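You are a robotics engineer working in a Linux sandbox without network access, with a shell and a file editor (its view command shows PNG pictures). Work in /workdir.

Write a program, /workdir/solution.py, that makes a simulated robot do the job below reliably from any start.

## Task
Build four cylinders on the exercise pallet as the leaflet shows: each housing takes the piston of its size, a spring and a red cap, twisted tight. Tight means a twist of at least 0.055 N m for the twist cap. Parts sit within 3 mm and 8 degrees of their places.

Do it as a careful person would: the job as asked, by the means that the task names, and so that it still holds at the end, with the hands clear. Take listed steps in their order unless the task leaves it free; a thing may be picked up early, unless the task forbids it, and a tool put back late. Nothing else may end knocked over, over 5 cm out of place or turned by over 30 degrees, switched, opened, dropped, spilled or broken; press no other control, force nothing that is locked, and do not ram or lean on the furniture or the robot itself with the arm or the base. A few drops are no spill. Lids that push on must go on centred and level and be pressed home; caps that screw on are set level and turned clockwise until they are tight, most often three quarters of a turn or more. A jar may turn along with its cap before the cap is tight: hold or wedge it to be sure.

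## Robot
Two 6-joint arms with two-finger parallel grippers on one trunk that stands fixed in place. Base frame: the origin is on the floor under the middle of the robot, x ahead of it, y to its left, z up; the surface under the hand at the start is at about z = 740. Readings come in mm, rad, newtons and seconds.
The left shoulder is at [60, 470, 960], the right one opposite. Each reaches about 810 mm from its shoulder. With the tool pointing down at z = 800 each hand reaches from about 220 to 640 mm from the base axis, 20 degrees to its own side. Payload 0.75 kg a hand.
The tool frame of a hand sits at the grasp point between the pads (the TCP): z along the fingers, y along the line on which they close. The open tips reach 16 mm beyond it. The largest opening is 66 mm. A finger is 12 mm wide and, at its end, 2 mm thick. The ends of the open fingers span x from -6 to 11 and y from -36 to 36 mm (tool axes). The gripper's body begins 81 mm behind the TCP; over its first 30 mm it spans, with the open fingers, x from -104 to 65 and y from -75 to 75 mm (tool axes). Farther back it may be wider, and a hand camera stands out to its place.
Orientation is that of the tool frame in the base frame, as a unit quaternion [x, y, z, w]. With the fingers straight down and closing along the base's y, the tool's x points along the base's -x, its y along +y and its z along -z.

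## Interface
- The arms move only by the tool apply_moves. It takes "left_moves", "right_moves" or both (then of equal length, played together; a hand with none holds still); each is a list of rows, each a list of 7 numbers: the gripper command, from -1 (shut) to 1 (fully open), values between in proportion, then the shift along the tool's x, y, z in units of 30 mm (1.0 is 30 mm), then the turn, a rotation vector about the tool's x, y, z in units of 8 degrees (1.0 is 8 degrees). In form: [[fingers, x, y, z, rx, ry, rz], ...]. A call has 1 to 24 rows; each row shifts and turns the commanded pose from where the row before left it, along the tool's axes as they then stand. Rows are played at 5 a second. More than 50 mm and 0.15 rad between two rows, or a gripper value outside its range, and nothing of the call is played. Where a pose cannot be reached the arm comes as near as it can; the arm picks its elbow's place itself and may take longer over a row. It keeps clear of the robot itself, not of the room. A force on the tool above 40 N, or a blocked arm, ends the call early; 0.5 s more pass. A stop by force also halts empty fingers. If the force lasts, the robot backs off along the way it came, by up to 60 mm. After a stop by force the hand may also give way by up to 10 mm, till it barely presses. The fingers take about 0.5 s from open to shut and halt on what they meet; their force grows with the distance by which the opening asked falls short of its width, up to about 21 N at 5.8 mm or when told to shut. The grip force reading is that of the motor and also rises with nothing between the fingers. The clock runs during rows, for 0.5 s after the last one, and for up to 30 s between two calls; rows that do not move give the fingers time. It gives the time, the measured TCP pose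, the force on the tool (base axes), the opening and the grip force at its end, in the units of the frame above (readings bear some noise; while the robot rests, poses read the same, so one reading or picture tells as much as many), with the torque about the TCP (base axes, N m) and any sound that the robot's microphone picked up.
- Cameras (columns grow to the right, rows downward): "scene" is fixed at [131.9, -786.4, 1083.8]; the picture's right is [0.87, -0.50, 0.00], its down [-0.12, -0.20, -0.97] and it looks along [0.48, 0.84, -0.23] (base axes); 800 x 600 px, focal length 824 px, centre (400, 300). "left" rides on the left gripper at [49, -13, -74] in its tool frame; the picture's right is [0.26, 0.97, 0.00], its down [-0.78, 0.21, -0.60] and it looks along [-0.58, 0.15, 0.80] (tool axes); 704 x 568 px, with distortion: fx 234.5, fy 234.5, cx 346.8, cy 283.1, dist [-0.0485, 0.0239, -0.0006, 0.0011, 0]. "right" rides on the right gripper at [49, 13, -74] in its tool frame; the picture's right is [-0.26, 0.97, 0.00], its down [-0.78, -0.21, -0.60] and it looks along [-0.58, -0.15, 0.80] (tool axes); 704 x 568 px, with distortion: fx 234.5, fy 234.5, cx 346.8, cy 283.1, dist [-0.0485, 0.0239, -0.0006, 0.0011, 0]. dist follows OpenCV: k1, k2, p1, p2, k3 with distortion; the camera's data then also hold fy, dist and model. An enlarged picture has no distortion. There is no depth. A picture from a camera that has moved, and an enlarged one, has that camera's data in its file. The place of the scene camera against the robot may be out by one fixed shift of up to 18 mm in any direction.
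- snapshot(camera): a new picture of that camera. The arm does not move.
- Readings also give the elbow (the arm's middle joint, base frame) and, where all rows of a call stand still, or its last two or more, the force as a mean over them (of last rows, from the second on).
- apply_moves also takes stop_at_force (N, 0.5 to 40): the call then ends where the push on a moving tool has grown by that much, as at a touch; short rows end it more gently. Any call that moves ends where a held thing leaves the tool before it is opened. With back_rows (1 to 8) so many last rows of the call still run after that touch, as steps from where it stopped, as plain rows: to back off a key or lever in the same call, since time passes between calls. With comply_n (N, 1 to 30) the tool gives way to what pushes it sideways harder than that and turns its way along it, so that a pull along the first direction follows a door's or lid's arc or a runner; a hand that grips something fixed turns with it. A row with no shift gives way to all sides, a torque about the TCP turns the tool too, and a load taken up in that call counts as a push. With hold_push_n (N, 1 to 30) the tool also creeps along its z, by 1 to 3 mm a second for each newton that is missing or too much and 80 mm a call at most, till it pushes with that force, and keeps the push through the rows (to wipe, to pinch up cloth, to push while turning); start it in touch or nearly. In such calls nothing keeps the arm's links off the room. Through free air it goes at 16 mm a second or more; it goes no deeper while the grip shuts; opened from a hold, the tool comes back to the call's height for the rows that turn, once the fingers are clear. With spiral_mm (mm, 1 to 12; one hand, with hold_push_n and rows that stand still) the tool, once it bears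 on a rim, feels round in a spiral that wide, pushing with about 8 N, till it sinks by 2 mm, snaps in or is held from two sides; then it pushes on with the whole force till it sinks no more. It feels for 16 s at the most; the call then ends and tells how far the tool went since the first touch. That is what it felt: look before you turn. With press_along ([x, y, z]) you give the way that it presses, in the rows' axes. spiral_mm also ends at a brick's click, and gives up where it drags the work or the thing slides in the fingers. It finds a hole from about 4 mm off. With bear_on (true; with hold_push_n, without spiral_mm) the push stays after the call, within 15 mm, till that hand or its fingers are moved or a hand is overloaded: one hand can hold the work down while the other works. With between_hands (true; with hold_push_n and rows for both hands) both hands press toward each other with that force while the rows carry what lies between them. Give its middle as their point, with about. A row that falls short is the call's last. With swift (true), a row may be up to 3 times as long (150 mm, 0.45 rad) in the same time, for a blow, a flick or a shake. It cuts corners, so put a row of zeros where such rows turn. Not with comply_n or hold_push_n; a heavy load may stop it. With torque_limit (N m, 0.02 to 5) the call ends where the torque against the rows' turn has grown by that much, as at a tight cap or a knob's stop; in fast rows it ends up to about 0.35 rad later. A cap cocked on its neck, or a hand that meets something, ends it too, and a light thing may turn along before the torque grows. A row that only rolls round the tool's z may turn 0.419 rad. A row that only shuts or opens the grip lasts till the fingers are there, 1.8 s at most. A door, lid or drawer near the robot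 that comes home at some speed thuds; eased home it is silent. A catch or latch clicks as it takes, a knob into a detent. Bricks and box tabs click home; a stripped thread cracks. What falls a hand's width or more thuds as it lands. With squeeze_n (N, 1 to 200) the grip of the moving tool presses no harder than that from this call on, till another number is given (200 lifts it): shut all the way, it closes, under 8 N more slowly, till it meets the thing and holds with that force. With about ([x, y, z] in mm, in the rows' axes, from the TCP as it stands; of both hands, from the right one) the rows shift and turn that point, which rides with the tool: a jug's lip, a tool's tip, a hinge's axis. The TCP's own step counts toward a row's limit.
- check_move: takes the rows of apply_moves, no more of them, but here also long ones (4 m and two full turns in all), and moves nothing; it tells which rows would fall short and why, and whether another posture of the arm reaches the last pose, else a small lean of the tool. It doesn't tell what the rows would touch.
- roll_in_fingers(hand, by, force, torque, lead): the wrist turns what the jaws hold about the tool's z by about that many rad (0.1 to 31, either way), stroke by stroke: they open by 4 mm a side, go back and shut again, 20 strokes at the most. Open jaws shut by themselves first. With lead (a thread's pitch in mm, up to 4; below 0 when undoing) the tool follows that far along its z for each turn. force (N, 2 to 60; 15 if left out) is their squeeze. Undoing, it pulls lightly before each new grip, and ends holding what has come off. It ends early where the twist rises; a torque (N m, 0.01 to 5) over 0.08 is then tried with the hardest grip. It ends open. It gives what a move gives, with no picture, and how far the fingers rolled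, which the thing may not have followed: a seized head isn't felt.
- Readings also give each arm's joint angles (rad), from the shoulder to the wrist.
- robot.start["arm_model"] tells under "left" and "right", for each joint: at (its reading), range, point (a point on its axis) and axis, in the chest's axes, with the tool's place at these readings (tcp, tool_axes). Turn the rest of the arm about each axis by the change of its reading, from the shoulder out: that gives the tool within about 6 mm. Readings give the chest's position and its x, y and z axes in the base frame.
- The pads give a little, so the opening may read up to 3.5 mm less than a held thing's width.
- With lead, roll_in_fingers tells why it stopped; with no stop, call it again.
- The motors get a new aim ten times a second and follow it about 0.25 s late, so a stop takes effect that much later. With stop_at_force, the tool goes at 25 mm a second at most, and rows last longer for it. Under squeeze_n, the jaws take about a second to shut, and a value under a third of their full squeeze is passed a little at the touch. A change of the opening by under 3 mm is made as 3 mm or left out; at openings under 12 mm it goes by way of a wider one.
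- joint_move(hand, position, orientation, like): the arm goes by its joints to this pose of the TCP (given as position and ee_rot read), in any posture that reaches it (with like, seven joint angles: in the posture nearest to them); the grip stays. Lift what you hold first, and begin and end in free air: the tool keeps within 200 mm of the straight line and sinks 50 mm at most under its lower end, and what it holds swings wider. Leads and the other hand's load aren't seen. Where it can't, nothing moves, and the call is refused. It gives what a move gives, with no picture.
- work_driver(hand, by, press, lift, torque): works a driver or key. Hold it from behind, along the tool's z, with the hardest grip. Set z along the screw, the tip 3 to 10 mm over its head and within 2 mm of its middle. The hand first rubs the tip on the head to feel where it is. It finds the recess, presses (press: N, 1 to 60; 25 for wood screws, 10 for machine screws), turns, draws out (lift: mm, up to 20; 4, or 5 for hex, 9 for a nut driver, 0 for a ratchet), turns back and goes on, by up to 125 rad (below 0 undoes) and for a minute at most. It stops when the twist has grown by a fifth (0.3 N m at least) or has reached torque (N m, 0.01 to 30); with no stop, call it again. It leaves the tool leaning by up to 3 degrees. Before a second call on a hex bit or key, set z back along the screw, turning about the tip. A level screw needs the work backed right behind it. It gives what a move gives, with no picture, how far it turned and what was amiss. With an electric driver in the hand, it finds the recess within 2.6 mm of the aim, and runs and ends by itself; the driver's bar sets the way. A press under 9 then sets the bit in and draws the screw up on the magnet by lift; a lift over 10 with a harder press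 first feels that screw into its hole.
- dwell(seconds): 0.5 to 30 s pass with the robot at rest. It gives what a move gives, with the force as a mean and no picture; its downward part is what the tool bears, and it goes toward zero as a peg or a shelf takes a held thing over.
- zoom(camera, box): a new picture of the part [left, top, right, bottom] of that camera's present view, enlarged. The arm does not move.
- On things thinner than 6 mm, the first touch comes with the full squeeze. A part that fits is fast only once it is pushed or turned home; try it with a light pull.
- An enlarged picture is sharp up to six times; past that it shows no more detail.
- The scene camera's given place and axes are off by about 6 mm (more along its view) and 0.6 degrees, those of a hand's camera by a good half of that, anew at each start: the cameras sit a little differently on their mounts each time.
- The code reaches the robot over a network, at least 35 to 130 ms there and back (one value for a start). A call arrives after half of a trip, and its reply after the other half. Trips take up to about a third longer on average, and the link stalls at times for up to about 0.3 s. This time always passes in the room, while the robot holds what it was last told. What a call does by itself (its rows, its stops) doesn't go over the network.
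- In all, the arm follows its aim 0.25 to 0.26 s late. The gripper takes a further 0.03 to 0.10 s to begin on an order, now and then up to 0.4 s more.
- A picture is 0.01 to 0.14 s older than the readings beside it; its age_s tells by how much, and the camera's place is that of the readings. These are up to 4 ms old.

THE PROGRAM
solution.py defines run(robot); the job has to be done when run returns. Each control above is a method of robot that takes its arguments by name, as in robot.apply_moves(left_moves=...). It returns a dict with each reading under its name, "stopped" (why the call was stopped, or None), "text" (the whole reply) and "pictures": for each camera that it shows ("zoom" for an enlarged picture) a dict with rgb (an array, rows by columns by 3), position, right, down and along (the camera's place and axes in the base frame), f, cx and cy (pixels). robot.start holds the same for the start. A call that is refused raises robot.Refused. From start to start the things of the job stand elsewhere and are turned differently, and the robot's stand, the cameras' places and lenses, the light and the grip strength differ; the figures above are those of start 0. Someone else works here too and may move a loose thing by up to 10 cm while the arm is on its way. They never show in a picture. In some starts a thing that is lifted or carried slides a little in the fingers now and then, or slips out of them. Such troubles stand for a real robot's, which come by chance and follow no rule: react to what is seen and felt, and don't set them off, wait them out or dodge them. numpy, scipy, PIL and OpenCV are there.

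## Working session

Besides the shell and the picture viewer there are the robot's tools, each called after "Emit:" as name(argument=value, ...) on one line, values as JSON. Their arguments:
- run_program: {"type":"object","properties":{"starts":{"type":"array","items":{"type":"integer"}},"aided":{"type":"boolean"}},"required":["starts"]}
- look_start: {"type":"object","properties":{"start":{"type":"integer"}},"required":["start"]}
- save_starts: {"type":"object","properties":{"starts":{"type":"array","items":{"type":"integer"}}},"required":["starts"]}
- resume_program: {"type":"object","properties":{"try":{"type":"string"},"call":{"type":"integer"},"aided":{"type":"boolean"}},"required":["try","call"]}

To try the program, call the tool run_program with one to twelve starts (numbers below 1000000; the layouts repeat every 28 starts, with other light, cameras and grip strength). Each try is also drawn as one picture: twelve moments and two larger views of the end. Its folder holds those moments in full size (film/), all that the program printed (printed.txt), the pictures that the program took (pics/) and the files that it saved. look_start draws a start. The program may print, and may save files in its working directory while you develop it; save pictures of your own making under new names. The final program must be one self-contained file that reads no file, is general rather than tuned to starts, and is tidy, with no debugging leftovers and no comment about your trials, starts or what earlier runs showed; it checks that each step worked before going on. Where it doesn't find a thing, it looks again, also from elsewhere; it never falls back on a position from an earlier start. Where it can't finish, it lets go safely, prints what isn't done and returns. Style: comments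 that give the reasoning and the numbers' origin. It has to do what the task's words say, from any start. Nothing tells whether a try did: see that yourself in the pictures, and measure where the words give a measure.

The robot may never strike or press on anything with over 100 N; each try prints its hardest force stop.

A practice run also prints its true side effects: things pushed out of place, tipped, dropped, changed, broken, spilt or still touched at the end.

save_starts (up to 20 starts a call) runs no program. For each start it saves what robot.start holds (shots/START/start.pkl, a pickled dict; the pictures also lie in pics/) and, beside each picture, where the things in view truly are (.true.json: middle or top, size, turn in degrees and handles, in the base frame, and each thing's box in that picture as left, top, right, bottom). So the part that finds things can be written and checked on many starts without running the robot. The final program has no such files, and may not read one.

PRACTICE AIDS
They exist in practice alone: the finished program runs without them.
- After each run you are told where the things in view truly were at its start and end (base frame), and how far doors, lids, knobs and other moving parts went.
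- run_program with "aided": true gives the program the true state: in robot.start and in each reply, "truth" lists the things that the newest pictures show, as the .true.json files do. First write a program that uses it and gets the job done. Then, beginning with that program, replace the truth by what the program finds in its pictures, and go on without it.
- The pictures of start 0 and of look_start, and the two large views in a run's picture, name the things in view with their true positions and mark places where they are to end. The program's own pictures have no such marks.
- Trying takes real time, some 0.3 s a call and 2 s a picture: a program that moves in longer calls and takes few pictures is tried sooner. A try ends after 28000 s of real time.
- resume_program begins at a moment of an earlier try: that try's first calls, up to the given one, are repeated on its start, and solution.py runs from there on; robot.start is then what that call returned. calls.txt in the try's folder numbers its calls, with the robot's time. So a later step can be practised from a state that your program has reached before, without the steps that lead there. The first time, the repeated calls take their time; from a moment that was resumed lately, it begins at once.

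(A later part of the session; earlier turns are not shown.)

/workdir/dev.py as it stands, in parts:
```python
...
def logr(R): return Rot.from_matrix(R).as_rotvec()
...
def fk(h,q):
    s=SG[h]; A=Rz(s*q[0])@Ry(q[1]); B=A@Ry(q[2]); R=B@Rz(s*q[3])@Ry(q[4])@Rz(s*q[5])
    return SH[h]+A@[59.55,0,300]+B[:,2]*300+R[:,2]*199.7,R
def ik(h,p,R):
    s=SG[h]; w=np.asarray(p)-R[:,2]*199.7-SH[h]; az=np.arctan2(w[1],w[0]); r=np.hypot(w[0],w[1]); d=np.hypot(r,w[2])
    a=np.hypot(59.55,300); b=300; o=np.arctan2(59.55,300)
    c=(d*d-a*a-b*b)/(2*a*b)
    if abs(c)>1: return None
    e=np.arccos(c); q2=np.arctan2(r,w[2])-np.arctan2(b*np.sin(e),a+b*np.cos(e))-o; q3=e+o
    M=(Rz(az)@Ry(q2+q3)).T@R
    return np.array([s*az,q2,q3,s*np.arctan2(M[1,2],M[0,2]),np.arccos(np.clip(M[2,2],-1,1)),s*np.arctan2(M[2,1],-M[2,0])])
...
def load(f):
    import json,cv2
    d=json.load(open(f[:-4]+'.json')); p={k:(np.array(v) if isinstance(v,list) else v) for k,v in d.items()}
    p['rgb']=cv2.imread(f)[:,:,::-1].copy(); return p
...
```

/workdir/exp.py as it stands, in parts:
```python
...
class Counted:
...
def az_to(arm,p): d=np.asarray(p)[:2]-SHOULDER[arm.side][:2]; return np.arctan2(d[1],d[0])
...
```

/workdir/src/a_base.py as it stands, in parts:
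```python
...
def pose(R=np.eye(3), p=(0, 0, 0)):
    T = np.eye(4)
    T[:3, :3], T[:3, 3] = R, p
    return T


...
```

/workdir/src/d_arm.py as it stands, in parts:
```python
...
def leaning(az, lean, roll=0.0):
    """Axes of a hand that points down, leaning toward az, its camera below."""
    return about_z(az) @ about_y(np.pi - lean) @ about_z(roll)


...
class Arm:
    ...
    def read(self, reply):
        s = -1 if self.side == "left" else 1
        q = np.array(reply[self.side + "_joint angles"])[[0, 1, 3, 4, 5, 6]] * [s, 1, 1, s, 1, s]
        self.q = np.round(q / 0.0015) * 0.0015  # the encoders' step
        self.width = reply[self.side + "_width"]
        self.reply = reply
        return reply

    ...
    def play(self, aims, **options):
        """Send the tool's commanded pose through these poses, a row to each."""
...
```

```bash
cd /workdir && python3 - <<'E'
from dev import *
np.set_printoptions(precision=1,suppress=True,linewidth=220,formatter={'float':lambda x:'%6.1f'%x})
d=pickle.load(open('runs/013_start0/ctl.pkl','rb'))
def jac(h,q):
    p,R=fk(h,q); return np.array([np.r_[(fk(h,q+e*1e-6)[0]-p)/1e3,logr(fk(h,q+e*1e-6)[1]@R.T)]/1e-6 for e in np.eye(6)]).T
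c0=ik('left',d[0][1],d[0][2])
for x in d[30:]:
    if x[0] in('y','r0','r2'):
        q=np.array(x[5])[[0,1,3,4,5,6]]; c=ik('left',x[1],x[2]); tau=jac('left',q).T@np.r_[x[7],x[8]]
        print(x[0].ljust(3),(c-c0)*1e3,(q-c0)*1e3,tau*[10,10,10,100,100,100],'%.4f %.4f %.4f'%tuple(logr(x[2])))
E
```

```text
y   [  -0.4    8.5    8.1    0.4  -16.7   -0.7] [   0.3    9.5   -0.8    2.0   -5.2   -5.0] [  -2.6  -11.9  -11.5   -5.2  -48.5   -0.2] 0.8909 2.3048 -0.3243
y   [  -0.8    7.5   10.1    0.9  -17.6   -1.3] [   0.3    9.5   -0.8    2.0   -5.2   -5.0] [   7.2  -13.4  -12.7    8.9  -52.6   -3.0] 0.8909 2.3048 -0.3243
y   [  -1.2    6.5   12.1    1.3  -18.6   -2.0] [   0.3    9.5    2.2    2.0   -7.2   -5.0] [   4.0  -16.4  -16.8   -0.3  -77.1   -4.6] 0.8909 2.3048 -0.3243
y   [  -1.6    5.5   14.0    1.8  -19.6   -2.7] [   0.3    9.5    4.2    2.0   -9.2   -5.0] [   5.8  -13.5  -16.3    2.9  -80.4   -5.0] 0.8909 2.3048 -0.3243
y   [  -2.0    4.5   16.0    2.2  -20.5   -3.3] [   0.3    9.5    4.2    2.0   -9.2   -5.0] [  -1.1  -11.1  -14.2   -5.6  -71.3   -3.4] 0.8909 2.3048 -0.3243
y   [  -2.3    3.5   17.9    2.7  -21.5   -4.0] [  -0.7    9.5    4.2    5.0   -9.2   -9.0] [   3.2   -3.3   -5.5   -4.5  -27.4   -8.4] 0.8909 2.3048 -0.3243
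y   [  -2.7    2.6   19.9    3.1  -22.4   -4.7] [  -0.7    9.5    4.2    5.0   -9.2   -9.0] [   2.3  -11.0   -8.1   -1.1  -25.1   -2.8] 0.8909 2.3048 -0.3243
y   [  -3.1    1.6   21.8    3.6  -23.4   -5.3] [  -0.7    9.5    4.2    5.0   -9.2   -9.0] [  -3.2   -7.4   -6.7  -11.5  -24.7   -5.1] 0.8909 2.3048 -0.3243
y   [  -3.5    0.6   23.7    4.0  -24.3   -6.0] [  -0.7    9.5    9.2    5.0  -10.2   -9.0] [   3.8  -16.0  -19.5    2.0  -98.1   -3.9] 0.8909 2.3048 -0.3243
y   [  -3.9   -0.4   25.7    4.5  -25.2   -6.7] [  -0.7    9.5    9.2    5.0  -12.2  -10.0] [   1.0  -14.8  -18.5   -4.3  -96.1   -4.0] 0.8909 2.3048 -0.3243
y   [  -4.3   -1.4   27.6    4.9  -26.2   -7.4] [  -0.7    9.5   11.2    5.0  -12.2  -10.0] [  -3.9   -5.4  -12.5  -12.0  -74.5   -3.7] 0.8909 2.3048 -0.3243
y   [  -4.7   -2.3   29.5    5.4  -27.1   -8.1] [  -0.7    9.5   20.2    5.0  -16.2  -10.0] [  -3.9  -10.6  -18.9  -13.5 -109.9   -6.7] 0.8909 2.3048 -0.3243
y   [  -5.1   -3.3   31.4    5.8  -28.1   -8.7] [  -0.7    9.5   21.2    5.0  -17.2  -10.0] [   0.4   -3.4  -13.5   -4.9  -86.4   -3.7] 0.8909 2.3048 -0.3243
y   [  -5.5   -4.3   33.3    6.3  -29.0   -9.4] [  -0.7    9.5   21.2    5.0  -17.2  -10.0] [  -4.3   -8.6  -17.7   -9.0 -106.6   -1.4] 0.8909 2.3048 -0.3243
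y   [  -5.9   -5.2   35.2    6.8  -29.9  -10.1] [  -4.7    9.5   23.2    9.0  -17.2  -14.0] [   2.4  -11.0  -16.6   -0.1  -90.3   -3.8] 0.8909 2.3048 -0.3243
y   [  -6.3   -6.2   37.1    7.2  -30.8  -10.8] [  -4.7    9.5   23.2    9.0  -17.2  -14.0] [  -0.8   -5.9  -13.2   -8.0  -78.4   -4.5] 0.8909 2.3048 -0.3243
y   [  -6.7   -7.2   38.9    7.7  -31.8  -11.5] [  -4.7    9.5   23.2    9.0  -17.2  -14.0] [   4.3   -3.0  -11.7    3.1  -77.6   -3.7] 0.8909 2.3048 -0.3243
y   [  -7.1   -8.1   40.8    8.2  -32.7  -12.2] [  -4.7    9.5   23.2    9.0  -17.2  -14.0] [   0.8   -4.7  -15.8    0.5 -102.3   -0.2] 0.8909 2.3048 -0.3243
y   [  -7.5   -9.1   42.7    8.6  -33.6  -12.9] [  -4.7    9.5   28.2    9.0  -21.2  -14.0] [   7.0   -4.9  -16.8    7.9 -110.5   -3.0] 0.8909 2.3048 -0.3243
y   [  -7.9  -10.0   44.6    9.1  -34.5  -13.6] [  -4.7    8.5   35.2    9.0  -24.2  -16.0] [   9.9   -8.4  -20.5   14.0 -125.5   -2.6] 0.8909 2.3048 -0.3243
r0  [  -7.5   -9.3   42.5    6.5  -31.9  -12.1] [  -4.7    8.5   35.2    9.0  -24.2  -16.0] [  -1.1   -2.1  -16.7   -7.2 -113.8   -3.7] 0.8919 2.3055 -0.3220
r0  [  -7.1   -8.6   40.5    4.0  -29.2  -10.6] [  -4.7    8.5   35.2    9.0  -24.2  -16.0] [  -2.1   -2.0  -16.5   -6.8 -117.3   -2.9] 0.8929 2.3062 -0.3198
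r0  [  -6.6   -7.8   38.4    1.5  -26.6   -9.2] [  -4.7    8.5   37.2    5.0  -24.2  -16.0] [  -0.8   -0.2  -11.2    4.9  -88.1    4.4] 0.8939 2.3069 -0.3175
r0  [  -6.2   -7.1   36.4   -1.0  -23.9   -7.8] [  -4.7    8.5   37.2    2.0  -24.2  -16.0] [   0.0    8.7   -1.4    4.6  -44.8    3.9] 0.8949 2.3076 -0.3153
r0  [  -5.8   -6.3   34.3   -3.5  -21.3   -6.4] [  -4.7    8.5   35.2    2.0  -23.2  -16.0] [   2.2    6.2   10.4    7.2   55.3    3.4] 0.8959 2.3083 -0.3130
r0  [  -5.4   -5.6   32.2   -5.9  -18.6   -5.0] [  -4.7    8.5   35.2    2.0  -23.2  -16.0] [  -3.0   14.8   13.0    0.6   51.5    3.6] 0.8968 2.3090 -0.3107
r0  [  -5.0   -4.8   30.1   -8.4  -16.0   -3.6] [  -4.7    8.5   30.2  -14.0   -7.2    2.0] [  -0.2   10.6   15.7    7.0   84.0    6.5] 0.8978 2.3097 -0.3085
r0  [  -4.6   -4.0   28.0  -10.8  -13.3   -2.3] [  -4.7    8.5   23.2  -16.0   -3.2    3.0] [  -5.8   11.6   17.8   -6.3   98.7    1.0] 0.8988 2.3104 -0.3062
r0  [  -4.2   -3.2   25.9  -13.2  -10.6   -1.0] [  -4.7    8.5   23.2  -16.0   -3.2    3.0] [  -5.7   -0.9    0.1   -7.4    4.1    2.4] 0.8998 2.3111 -0.3040
r0  [  -3.8   -2.5   23.8  -15.6   -7.9    0.3] [  -4.7    8.5   23.2  -16.0   -3.2    3.0] [  -2.4    0.6    2.3   -1.2   16.4    1.8] 0.9008 2.3118 -0.3017
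r0  [  -3.4   -1.7   21.7  -17.9   -5.3    1.6] [  -4.7    8.5   23.2  -16.0   -3.2    3.0] [  -2.4    2.9    3.7   -3.3   22.2    0.3] 0.9018 2.3125 -0.2995
r0  [  -3.0   -0.9   19.6  -20.3   -2.6    2.9] [  -4.7    8.5   23.2  -16.0   -3.2    3.0] [   2.0    5.7    5.0    3.8   21.2    0.2] 0.9027 2.3132 -0.2972
r0  [  -2.6   -0.1   17.4  -22.6    0.1    4.1] [  -2.7    8.5   16.2  -24.0    8.8    9.0] [   2.5    2.7   15.1   12.4  103.4    6.0] 0.9037 2.3139 -0.2949
r0  [  -2.2    0.7   15.3  -25.0    2.8    5.3] [  -2.7    8.5   16.2  -24.0    8.8    9.0] [  -3.2   12.3   21.5    1.1  127.4    5.7] 0.9047 2.3146 -0.2927
r0  [  -1.8    1.5   13.1  -27.3    5.5    6.6] [  -2.7    8.5   16.2  -24.0    8.8    9.0] [   2.3    9.1   17.2    9.1  104.8    2.4] 0.9057 2.3153 -0.2904
r0  [  -1.4    2.4   11.0  -29.5    8.3    7.7] [  -2.7    8.5   16.2  -24.0   10.8    9.0] [  -1.5    5.3   11.2    1.9   64.1    2.6] 0.9067 2.3159 -0.2881
r0  [  -1.0    3.2    8.8  -31.8   11.0    8.9] [  -2.7    8.5   11.2  -24.0   18.8   -0.0] [  -1.4   10.6   22.1   -0.1  137.8    1.9] 0.9077 2.3166 -0.2859
r0  [  -0.6    4.0    6.6  -34.1   13.7   10.1] [  -2.7    8.5    9.2  -24.0   18.8   -0.0] [   0.7    5.4   18.3   -0.2  124.4   -0.3] 0.9086 2.3173 -0.2836
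r0  [  -0.2    4.9    4.4  -36.3   16.4   11.2] [  -2.7    8.5    9.2  -24.0   18.8   -0.0] [   1.4    5.6   17.8   -1.3  118.8   -4.3] 0.9096 2.3180 -0.2813
r0  [   0.2    5.7    2.2  -38.5   19.2   12.3] [  -2.7    9.5    2.2  -33.0   25.8    5.0] [  -1.4    8.7   21.2    4.1  138.5    3.4] 0.9106 2.3186 -0.2791
r0  [  -0.2    4.9    4.4  -36.3   16.4   11.2] [  -2.7    9.5    2.2  -33.0   27.8    5.0] [   2.6    8.7   21.8    8.4  140.5    0.8] 0.9096 2.3180 -0.2813
r0  [  -0.6    4.0    6.6  -34.1   13.7   10.1] [  -2.7    9.5    2.2  -33.0   27.8    5.0] [   2.9    6.7   19.6   11.8  129.7    4.7] 0.9086 2.3173 -0.2836
r0  [  -1.0    3.2    8.8  -31.8   11.0    8.9] [  -2.7    9.5    4.2  -33.0   15.8    5.0] [   0.3   -9.3  -15.3   -0.2  -87.3    1.1] 0.9077 2.3166 -0.2859
r0  [  -1.4    2.4   11.0  -29.5    8.3    7.7] [  -2.7    9.5    4.2  -33.0   15.8    5.0] [   4.7   -9.0   -9.9    2.2  -51.6   -4.3] 0.9067 2.3159 -0.2881
r0  [  -1.8    1.5   13.1  -27.3    5.5    6.6] [  -2.7    9.5    4.2  -33.0   15.8    5.0] [   1.3   -1.5   -3.8   -0.8  -23.7   -2.4] 0.9057 2.3153 -0.2904
r0  [  -2.2    0.7   15.3  -25.0    2.8    5.3] [  -2.7    9.5    4.2  -33.0   15.8    5.0] [  -3.5   -5.6   -6.4  -14.5  -30.8   -6.3] 0.9047 2.3146 -0.2927
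r0  [  -2.6   -0.1   17.4  -22.6    0.1    4.1] [  -2.7    9.5   11.2  -19.0   10.8    3.0] [  -1.9   -7.4  -15.4   -9.5  -93.0   -3.8] 0.9037 2.3139 -0.2949
r0  [  -3.0   -0.9   19.6  -20.3   -2.6    2.9] [  -2.7    8.5   11.2  -19.0    8.8    3.0] [  -1.5   -5.2  -15.1   -2.4  -96.7    2.4] 0.9027 2.3132 -0.2972
r0  [  -3.4   -1.7   21.7  -17.9   -5.3    1.6] [  -2.7    8.5   13.2  -19.0    8.8    3.0] [   1.9  -11.2  -17.0   -2.4  -95.5   -3.3] 0.9018 2.3125 -0.2995
r0  [  -3.8   -2.5   23.8  -15.6   -7.9    0.3] [  -2.7    8.5   21.2  -19.0   -2.2    2.0] [  -3.5   -5.6  -10.0  -11.1  -56.8   -4.6] 0.9008 2.3118 -0.3017
r0  [  -4.2   -3.2   25.9  -13.2  -10.6   -1.0] [  -2.7    8.5   21.2  -19.0   -2.2    2.0] [  -1.3    0.1   -1.2   -4.6   -8.3   -1.1] 0.8998 2.3111 -0.3040
r0  [  -4.6   -4.0   28.0  -10.8  -13.3   -2.3] [  -2.7    8.5   21.2  -19.0   -2.2    2.0] [   8.3    1.2   -0.7   10.4   -9.2   -3.3] 0.8988 2.3104 -0.3062
r0  [  -5.0   -4.8   30.1   -8.4  -16.0   -3.6] [  -2.7    8.5   21.2  -19.0   -2.2    2.0] [   1.7   -0.6   -1.6   -2.4   -9.5   -2.8] 0.8978 2.3097 -0.3085
r0  [  -5.4   -5.6   32.2   -5.9  -18.6   -5.0] [  -2.7    8.5   23.2   -7.0  -10.2   -3.0] [   1.1   -4.5  -16.2   -4.4 -102.7   -4.0] 0.8968 2.3090 -0.3107
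r0  [  -5.8   -6.3   34.3   -3.5  -21.3   -6.4] [  -2.7    8.5   27.2   -5.0  -12.2   -5.0] [   2.3   -5.5  -18.3   -1.3 -120.3   -3.2] 0.8959 2.3083 -0.3130
r0  [  -6.2   -7.1   36.4   -1.0  -23.9   -7.8] [  -2.7    8.5   28.2   -5.0  -12.2   -5.0] [  -0.2   -4.1  -14.7   -7.1  -94.5   -6.8] 0.8949 2.3076 -0.3153
r0  [  -6.6   -7.8   38.4    1.5  -26.6   -9.2] [  -2.7    8.5   28.2   -5.0  -12.2   -5.0] [   2.4   -2.5  -14.6   -2.7  -97.2   -4.3] 0.8939 2.3069 -0.3175
r0  [  -7.1   -8.6   40.5    4.0  -29.2  -10.6] [  -2.7    8.5   28.2   -5.0  -12.2   -5.0] [  -1.6    0.7   -8.6   -5.6  -61.0   -3.4] 0.8929 2.3062 -0.3198
r0  [  -7.5   -9.3   42.5    6.5  -31.9  -12.1] [  -4.7    8.5   30.2    9.0  -17.2  -14.0] [   3.9   -2.4  -16.3    0.8 -110.9   -4.8] 0.8919 2.3055 -0.3220
r0  [  -7.9  -10.0   44.6    9.1  -34.5  -13.6] [  -4.7    6.5   30.2   10.0  -17.2  -14.0] [   0.2   -3.5  -16.3   -4.6 -110.2   -3.9] 0.8909 2.3048 -0.3243
r2  [  -7.4  -10.0   44.6    6.3  -34.5   -9.3] [  -7.7    6.5   35.2   12.0  -23.2  -19.0] [   3.2   -1.4  -13.6    0.7  -95.3   -4.5] 0.8886 2.3056 -0.3234
r2  [  -7.0  -10.0   44.6    3.4  -34.5   -5.1] [  -7.7    6.5   35.2    5.0  -23.2   -5.0] [   1.5   -0.3   -9.3    7.8  -64.9    3.9] 0.8862 2.3063 -0.3226
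r2  [  -6.5  -10.0   44.6    0.6  -34.5   -0.9] [  -7.7    6.5   35.2    5.0  -23.2   -5.0] [   2.5    0.9   -8.6   10.8  -63.6    4.9] 0.8839 2.3071 -0.3217
r2  [  -6.0  -10.0   44.6   -2.3  -34.5    3.4] [  -7.7    4.5   35.2    5.0  -23.2   -5.0] [  -4.6    1.0   -6.8   -2.8  -48.8    3.1] 0.8815 2.3078 -0.3208
r2  [  -5.6  -10.0   44.6   -5.1  -34.5    7.6] [  -7.7    4.5   35.2    5.0  -23.2   -5.0] [   2.0    1.4   -3.7    9.8  -26.4    4.8] 0.8791 2.3086 -0.3200
r2  [  -5.1  -10.0   44.6   -7.9  -34.5   11.9] [  -7.7    4.5   35.2    5.0  -23.2   -5.0] [   0.8    2.1   -5.3    7.2  -41.1    3.0] 0.8768 2.3093 -0.3191
r2  [  -4.7  -10.0   44.5  -10.8  -34.5   16.1] [  -6.7    4.5   35.2   -5.0  -23.2   12.0] [  -4.9   -3.7   -7.6   -5.4  -39.7    1.3] 0.8744 2.3100 -0.3183
r2  [  -4.2  -10.0   44.5  -13.6  -34.4   20.4] [  -6.7    4.5   35.2   -5.0  -23.2   12.0] [  -6.4   -0.9   -5.1   -5.8  -27.3    4.0] 0.8720 2.3108 -0.3174
r2  [  -3.8  -10.0   44.5  -16.5  -34.4   24.6] [  -6.7    4.5   35.2   -5.0  -23.2   12.0] [  -1.6    2.4   -3.8    5.9  -29.1    7.5] 0.8697 2.3115 -0.3165
r2  [  -3.3  -10.0   44.4  -19.3  -34.3   28.8] [  -6.7    4.5   37.2   -5.0  -23.2   12.0] [  -1.9   -2.6   -5.2   -1.1  -24.5    0.8] 0.8673 2.3122 -0.3157
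r2  [  -2.9  -10.0   44.4  -22.1  -34.3   33.1] [  -2.7    4.5   37.2  -30.0  -23.2   38.0] [  -2.2    0.8   -0.3    0.8   -5.0    2.4] 0.8650 2.3130 -0.3148
r2  [  -2.4   -9.9   44.4  -25.0  -34.2   37.3] [  -2.7    4.5   35.2  -30.0  -23.2   38.0] [  -7.9    2.9    0.9   -4.3   -0.9    6.5] 0.8626 2.3137 -0.3140
r2  [  -2.0   -9.9   44.3  -27.8  -34.1   41.6] [  -2.7    4.5   41.2  -30.0  -30.2   40.0] [   0.8   -2.6  -15.8    5.1 -104.8    3.4] 0.8602 2.3144 -0.3131
r2  [  -1.5   -9.9   44.2  -30.7  -34.0   45.8] [  -2.7    4.5   42.2  -30.0  -30.2   40.0] [  -4.7  -12.8  -22.2  -10.3 -126.9   -0.2] 0.8579 2.3151 -0.3122
r2  [  -1.0   -9.8   44.2  -33.5  -33.9   50.0] [  -2.7    4.5   42.2  -30.0  -30.2   40.0] [  -6.7    1.6   -1.8  -10.2  -22.8    0.1] 0.8555 2.3159 -0.3114
r2  [  -0.6   -9.8   44.1  -36.3  -33.8   54.3] [  -0.7    2.5   46.2  -42.0  -31.2   58.0] [   5.1   -6.5  -20.5   11.1 -132.1    3.8] 0.8531 2.3166 -0.3105
r2  [  -0.1   -9.8   44.0  -39.2  -33.6   58.5] [  -0.7    2.5   46.2  -42.0  -31.2   58.0] [  -0.7    3.3   -7.3   -4.6  -61.7   -2.5] 0.8508 2.3173 -0.3097
r2  [   0.3   -9.7   43.9  -42.0  -33.5   62.7] [  -0.7    2.5   46.2  -42.0  -31.2   58.0] [   6.0    2.3   -8.3   13.1  -62.6    3.4] 0.8484 2.3180 -0.3088
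r2  [   0.8   -9.7   43.9  -44.8  -33.3   67.0] [  -0.7    2.5   46.2  -42.0  -31.2   58.0] [   3.7    3.4   -5.1    6.6  -40.0    0.4] 0.8460 2.3187 -0.3079
r2  [   1.2   -9.6   43.8  -47.6  -33.2   71.2] [  -0.7    2.5   46.2  -52.0  -31.2   77.0] [   3.8    5.6   -2.2   10.1  -30.3    2.0] 0.8437 2.3194 -0.3071
r2  [   0.8   -9.7   43.9  -44.8  -33.3   67.0] [  -0.7    2.5   46.2  -45.0  -31.2   65.0] [   3.5    1.8   -1.6    0.6  -11.7   -3.0] 0.8460 2.3187 -0.3079
r2  [   0.3   -9.7   43.9  -42.0  -33.5   62.7] [   0.3    2.5   46.2  -45.0  -31.2   65.0] [   0.1    1.2   -2.4   -3.9  -18.2   -4.1] 0.8484 2.3180 -0.3088
r2  [  -0.1   -9.8   44.0  -39.2  -33.6   58.5] [   0.3    2.5   46.2  -45.0  -31.2   65.0] [  -0.6   -3.4   -5.4   -7.6  -30.4   -4.6] 0.8508 2.3173 -0.3097
r2  [  -0.6   -9.8   44.1  -36.3  -33.8   54.3] [   0.3    2.5   46.2  -45.0  -33.2   65.0] [   5.7    1.5   -2.5    3.9  -21.8   -3.4] 0.8531 2.3166 -0.3105
r2  [  -1.0   -9.8   44.2  -33.5  -33.9   50.0] [   0.3    2.5   46.2  -37.0  -33.2   52.0] [  -0.2    0.9   -6.3   -7.6  -46.6   -5.5] 0.8555 2.3159 -0.3114
r2  [  -1.5   -9.9   44.2  -30.7  -34.0   45.8] [   0.3    2.5   46.2  -37.0  -33.2   52.0] [   1.7   -5.9  -10.1   -2.0  -57.1   -1.3] 0.8579 2.3151 -0.3122
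r2  [  -2.0   -9.9   44.3  -27.8  -34.1   41.6] [   0.3    2.5   46.2  -37.0  -33.2   52.0] [  -1.2   -1.7   -6.3   -3.8  -40.6   -1.5] 0.8602 2.3144 -0.3131
r2  [  -2.4   -9.9   44.4  -25.0  -34.2   37.3] [   0.3    2.5   46.2  -24.0  -33.2   37.0] [   2.0   -5.6  -12.3   -2.3  -71.4   -3.3] 0.8626 2.3137 -0.3140
r2  [  -2.9  -10.0   44.4  -22.1  -34.3   33.1] [   0.3    2.5   48.2  -24.0  -33.2   37.0] [   0.2   -2.9  -11.3   -6.0  -73.3   -4.4] 0.8650 2.3130 -0.3148
r2  [  -3.3  -10.0   44.4  -19.3  -34.3   28.8] [   0.3    1.5   48.2  -24.0  -33.2   37.0] [  -4.6    2.1   -7.4  -12.7  -55.3   -3.0] 0.8673 2.3122 -0.3157
r2  [  -3.8  -10.0   44.5  -16.5  -34.4   24.6] [  -0.7    1.5   48.2  -24.0  -33.2   37.0] [   1.9   -8.8  -13.7   -4.0  -74.5   -6.7] 0.8697 2.3115 -0.3165
r2  [  -4.2  -10.0   44.5  -13.6  -34.4   20.4] [  -0.7    1.5   48.2  -14.0  -33.2   19.0] [  -0.1   -2.8  -12.5   -7.4  -81.3   -4.6] 0.8720 2.3108 -0.3174
r2  [  -4.7  -10.0   44.5  -10.8  -34.5   16.1] [  -0.7    1.5   48.2  -14.0  -33.2   19.0] [   2.7   -1.3  -10.4   -0.2  -69.4   -3.9] 0.8744 2.3100 -0.3183
r2  [  -5.1  -10.0   44.6   -7.9  -34.5   11.9] [  -0.7    1.5   48.2  -12.0  -33.2   16.0] [  -0.0    2.4   -1.3   -5.8  -15.9   -3.3] 0.8768 2.3093 -0.3191
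r2  [  -5.6  -10.0   44.6   -5.1  -34.5    7.6] [  -0.7    1.5   48.2  -12.0  -33.2   16.0] [   5.7    0.1   -3.4    5.0  -23.9   -3.2] 0.8791 2.3086 -0.3200
r2  [  -6.0  -10.0   44.6   -2.3  -34.5    3.4] [  -0.7    1.5   48.2  -12.0  -33.2   16.0] [   0.3    5.6    0.1   -4.2  -13.2   -3.6] 0.8815 2.3078 -0.3208
r2  [  -6.5  -10.0   44.6    0.6  -34.5   -0.9] [  -6.7    1.5   48.2    5.0  -33.2   -9.0] [   6.0   -0.8   -6.6    0.9  -45.1   -6.7] 0.8839 2.3071 -0.3217
r2  [  -7.0  -10.0   44.6    3.4  -34.5   -5.1] [  -6.7    1.5   48.2    5.0  -33.2   -9.0] [  -6.2   -5.8  -16.2  -15.1  -99.2   -4.4] 0.8862 2.3063 -0.3226
r2  [  -7.4  -10.0   44.6    6.3  -34.5   -9.3] [  -6.7    1.5   48.2    5.0  -33.2   -9.0] [   0.5   13.8   14.2   -3.8   62.2   -3.0] 0.8886 2.3056 -0.3234
r2  [  -7.9  -10.0   44.6    9.1  -34.5  -13.6] [  -6.7    1.5   48.2    5.0  -33.2   -9.0] [   0.1    5.9   11.3   -2.4   65.6   -1.2] 0.8909 2.3048 -0.3243
```

```bash
cd /workdir && cat > solution.py <<'E'
import sys; sys.path.insert(0,'/workdir')
from exp import *
def run(robot):
    rb=Counted(robot); L=Arm(rb,'left'); data=[]
    def jm(T):
        L.read(rb.joint_move(hand='left',position=[float(x) for x in T[:3,3]],orientation=[float(x) for x in Rotation.from_matrix(T[:3,:3]).as_quat()])); L.aim=T
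    P=[480,100,900]; T=pose(leaning(az_to(L,P),25*DEG),P); jm(T)
    def rec(tag):
        r=L.read(rb.dwell(seconds=3)); data.append((tag,L.aim.copy(),L.q.copy(),r['left_force'],r['left_ft_torque'],r['left_position'],r['left_ee_rot'],r['time_s']))
    rec('sync')
    for k in range(6):
        for s in (1,-1):
            for i in range(28):
                d=np.eye(3)[k%3]*s
                L.play([L.aim@(pose(p=d*.3) if k<3 else pose(rot(d*.0015)))]); rec(k)
    pickle.dump(data,open('ctl.pkl','wb')); print(L.reply['text'])
E
```

```text
(no output)
```

Emit:
run_program(starts=[26])

```text
start 26: the program ran to its end; ended at 1467 s after 674 calls; force stops 0; side effects: none; picture: runs/017_start26/film.png
truly, at the start (base frame, mm): narrow housing middle [600.0, 300.0, 760.0], turned -179.0 degrees; narrow piston middle [486.0, 313.0, 760.0], turned 21.0 degrees; piston spring middle [540.0, -155.0, 756.0], turned 30.0 degrees; wide housing middle [600.0, 168.0, 760.0], turned 167.0 degrees; wide piston middle [478.0, 186.0, 760.0], turned -10.0 degrees; piston spring middle [560.0, -365.0, 756.0], turned 165.0 degrees; wide housing middle [631.0, 399.0, 760.0], turned 124.0 degrees; wide piston middle [472.0, 395.0, 760.0], turned -10.0 degrees; piston spring middle [489.0, -248.0, 756.0], turned -163.0 degrees; wide housing middle [459.0, 251.0, 759.0], turned 5.0 degrees; wide piston middle [551.0, 247.0, 760.0], turned 45.0 degrees; piston spring middle [420.0, -209.0, 748.0], turned 55.0 degrees; twist cap middle [610.0, -126.0, 762.0], turned -90.0 degrees; twist cap middle [610.0, -195.0, 762.0], turned -65.0 degrees; twist cap middle [610.0, -265.0, 762.0], turned -40.0 degrees; twist cap middle [610.0, -334.0, 762.0], turned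 -15.0 degrees
truly, at the end (base frame, mm): narrow housing middle [600.0, 300.0, 760.0], turned -179.0 degrees; narrow piston middle [486.0, 313.0, 760.0], turned 21.0 degrees; piston spring middle [540.0, -155.0, 756.0], turned 30.0 degrees; wide housing middle [600.0, 168.0, 760.0], turned 167.0 degrees; wide piston middle [478.0, 186.0, 760.0], turned -10.0 degrees; piston spring middle [560.0, -365.0, 756.0], turned 165.0 degrees; wide housing middle [631.0, 399.0, 760.0], turned 124.0 degrees; wide piston middle [472.0, 395.0, 760.0], turned -10.0 degrees; piston spring middle [489.0, -248.0, 756.0], turned -163.0 degrees; wide housing middle [459.0, 251.0, 759.0], turned 5.0 degrees; wide piston middle [551.0, 247.0, 760.0], turned 45.0 degrees; piston spring middle [420.0, -209.0, 748.0], turned 55.0 degrees; twist cap middle [610.0, -126.0, 762.0], turned -90.0 degrees; twist cap middle [610.0, -195.0, 762.0], turned -65.0 degrees; twist cap middle [610.0, -265.0, 762.0], turned -40.0 degrees; twist cap middle [610.0, -334.0, 762.0], turned -15.0 degrees
time_s: 1467.3
left_position: [476.7, 103.3, 888.5]
left_ee_rot: [0.345, 0.916, -0.071, 0.192]
left_force: [-1.5, 0.8, 1.2]
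left_mean force: [-1.61, 1.32, 0.39]
left_ft_torque: [0.06, 0.07, -0.01]
left_width: 66.0
left_gripper_force: 0.0
left_joint angles: [0.723, 0.518, 0.0, 1.463, -0.007, 0.75, 0.005]
left_elbow: [210.2, 338.0, 1191.1]
right_position: [345.4, -71.6, 1039.2]
right_ee_rot: [-0.003, 1.0, -0.006, -0.007]
right_force: [-0.7, -0.6, -0.4]
right_mean force: [0.12, -0.21, 0.09]
right_ft_torque: [0.0, 0.02, -0.04]
right_width: 66.0
right_gripper_force: 0.1
right_joint angles: [0.948, 0.504, 0.0, 0.916, 0.003, 1.74, 0.941]
right_elbow: [175.1, -309.8, 1194.2]
chest position: [0.0, 0.0, 960.2]
chest axes: [[1.0, 0.0, 0.0], [0.0, 1.0, 0.0], [0.0, 0.0, 1.0]]
```

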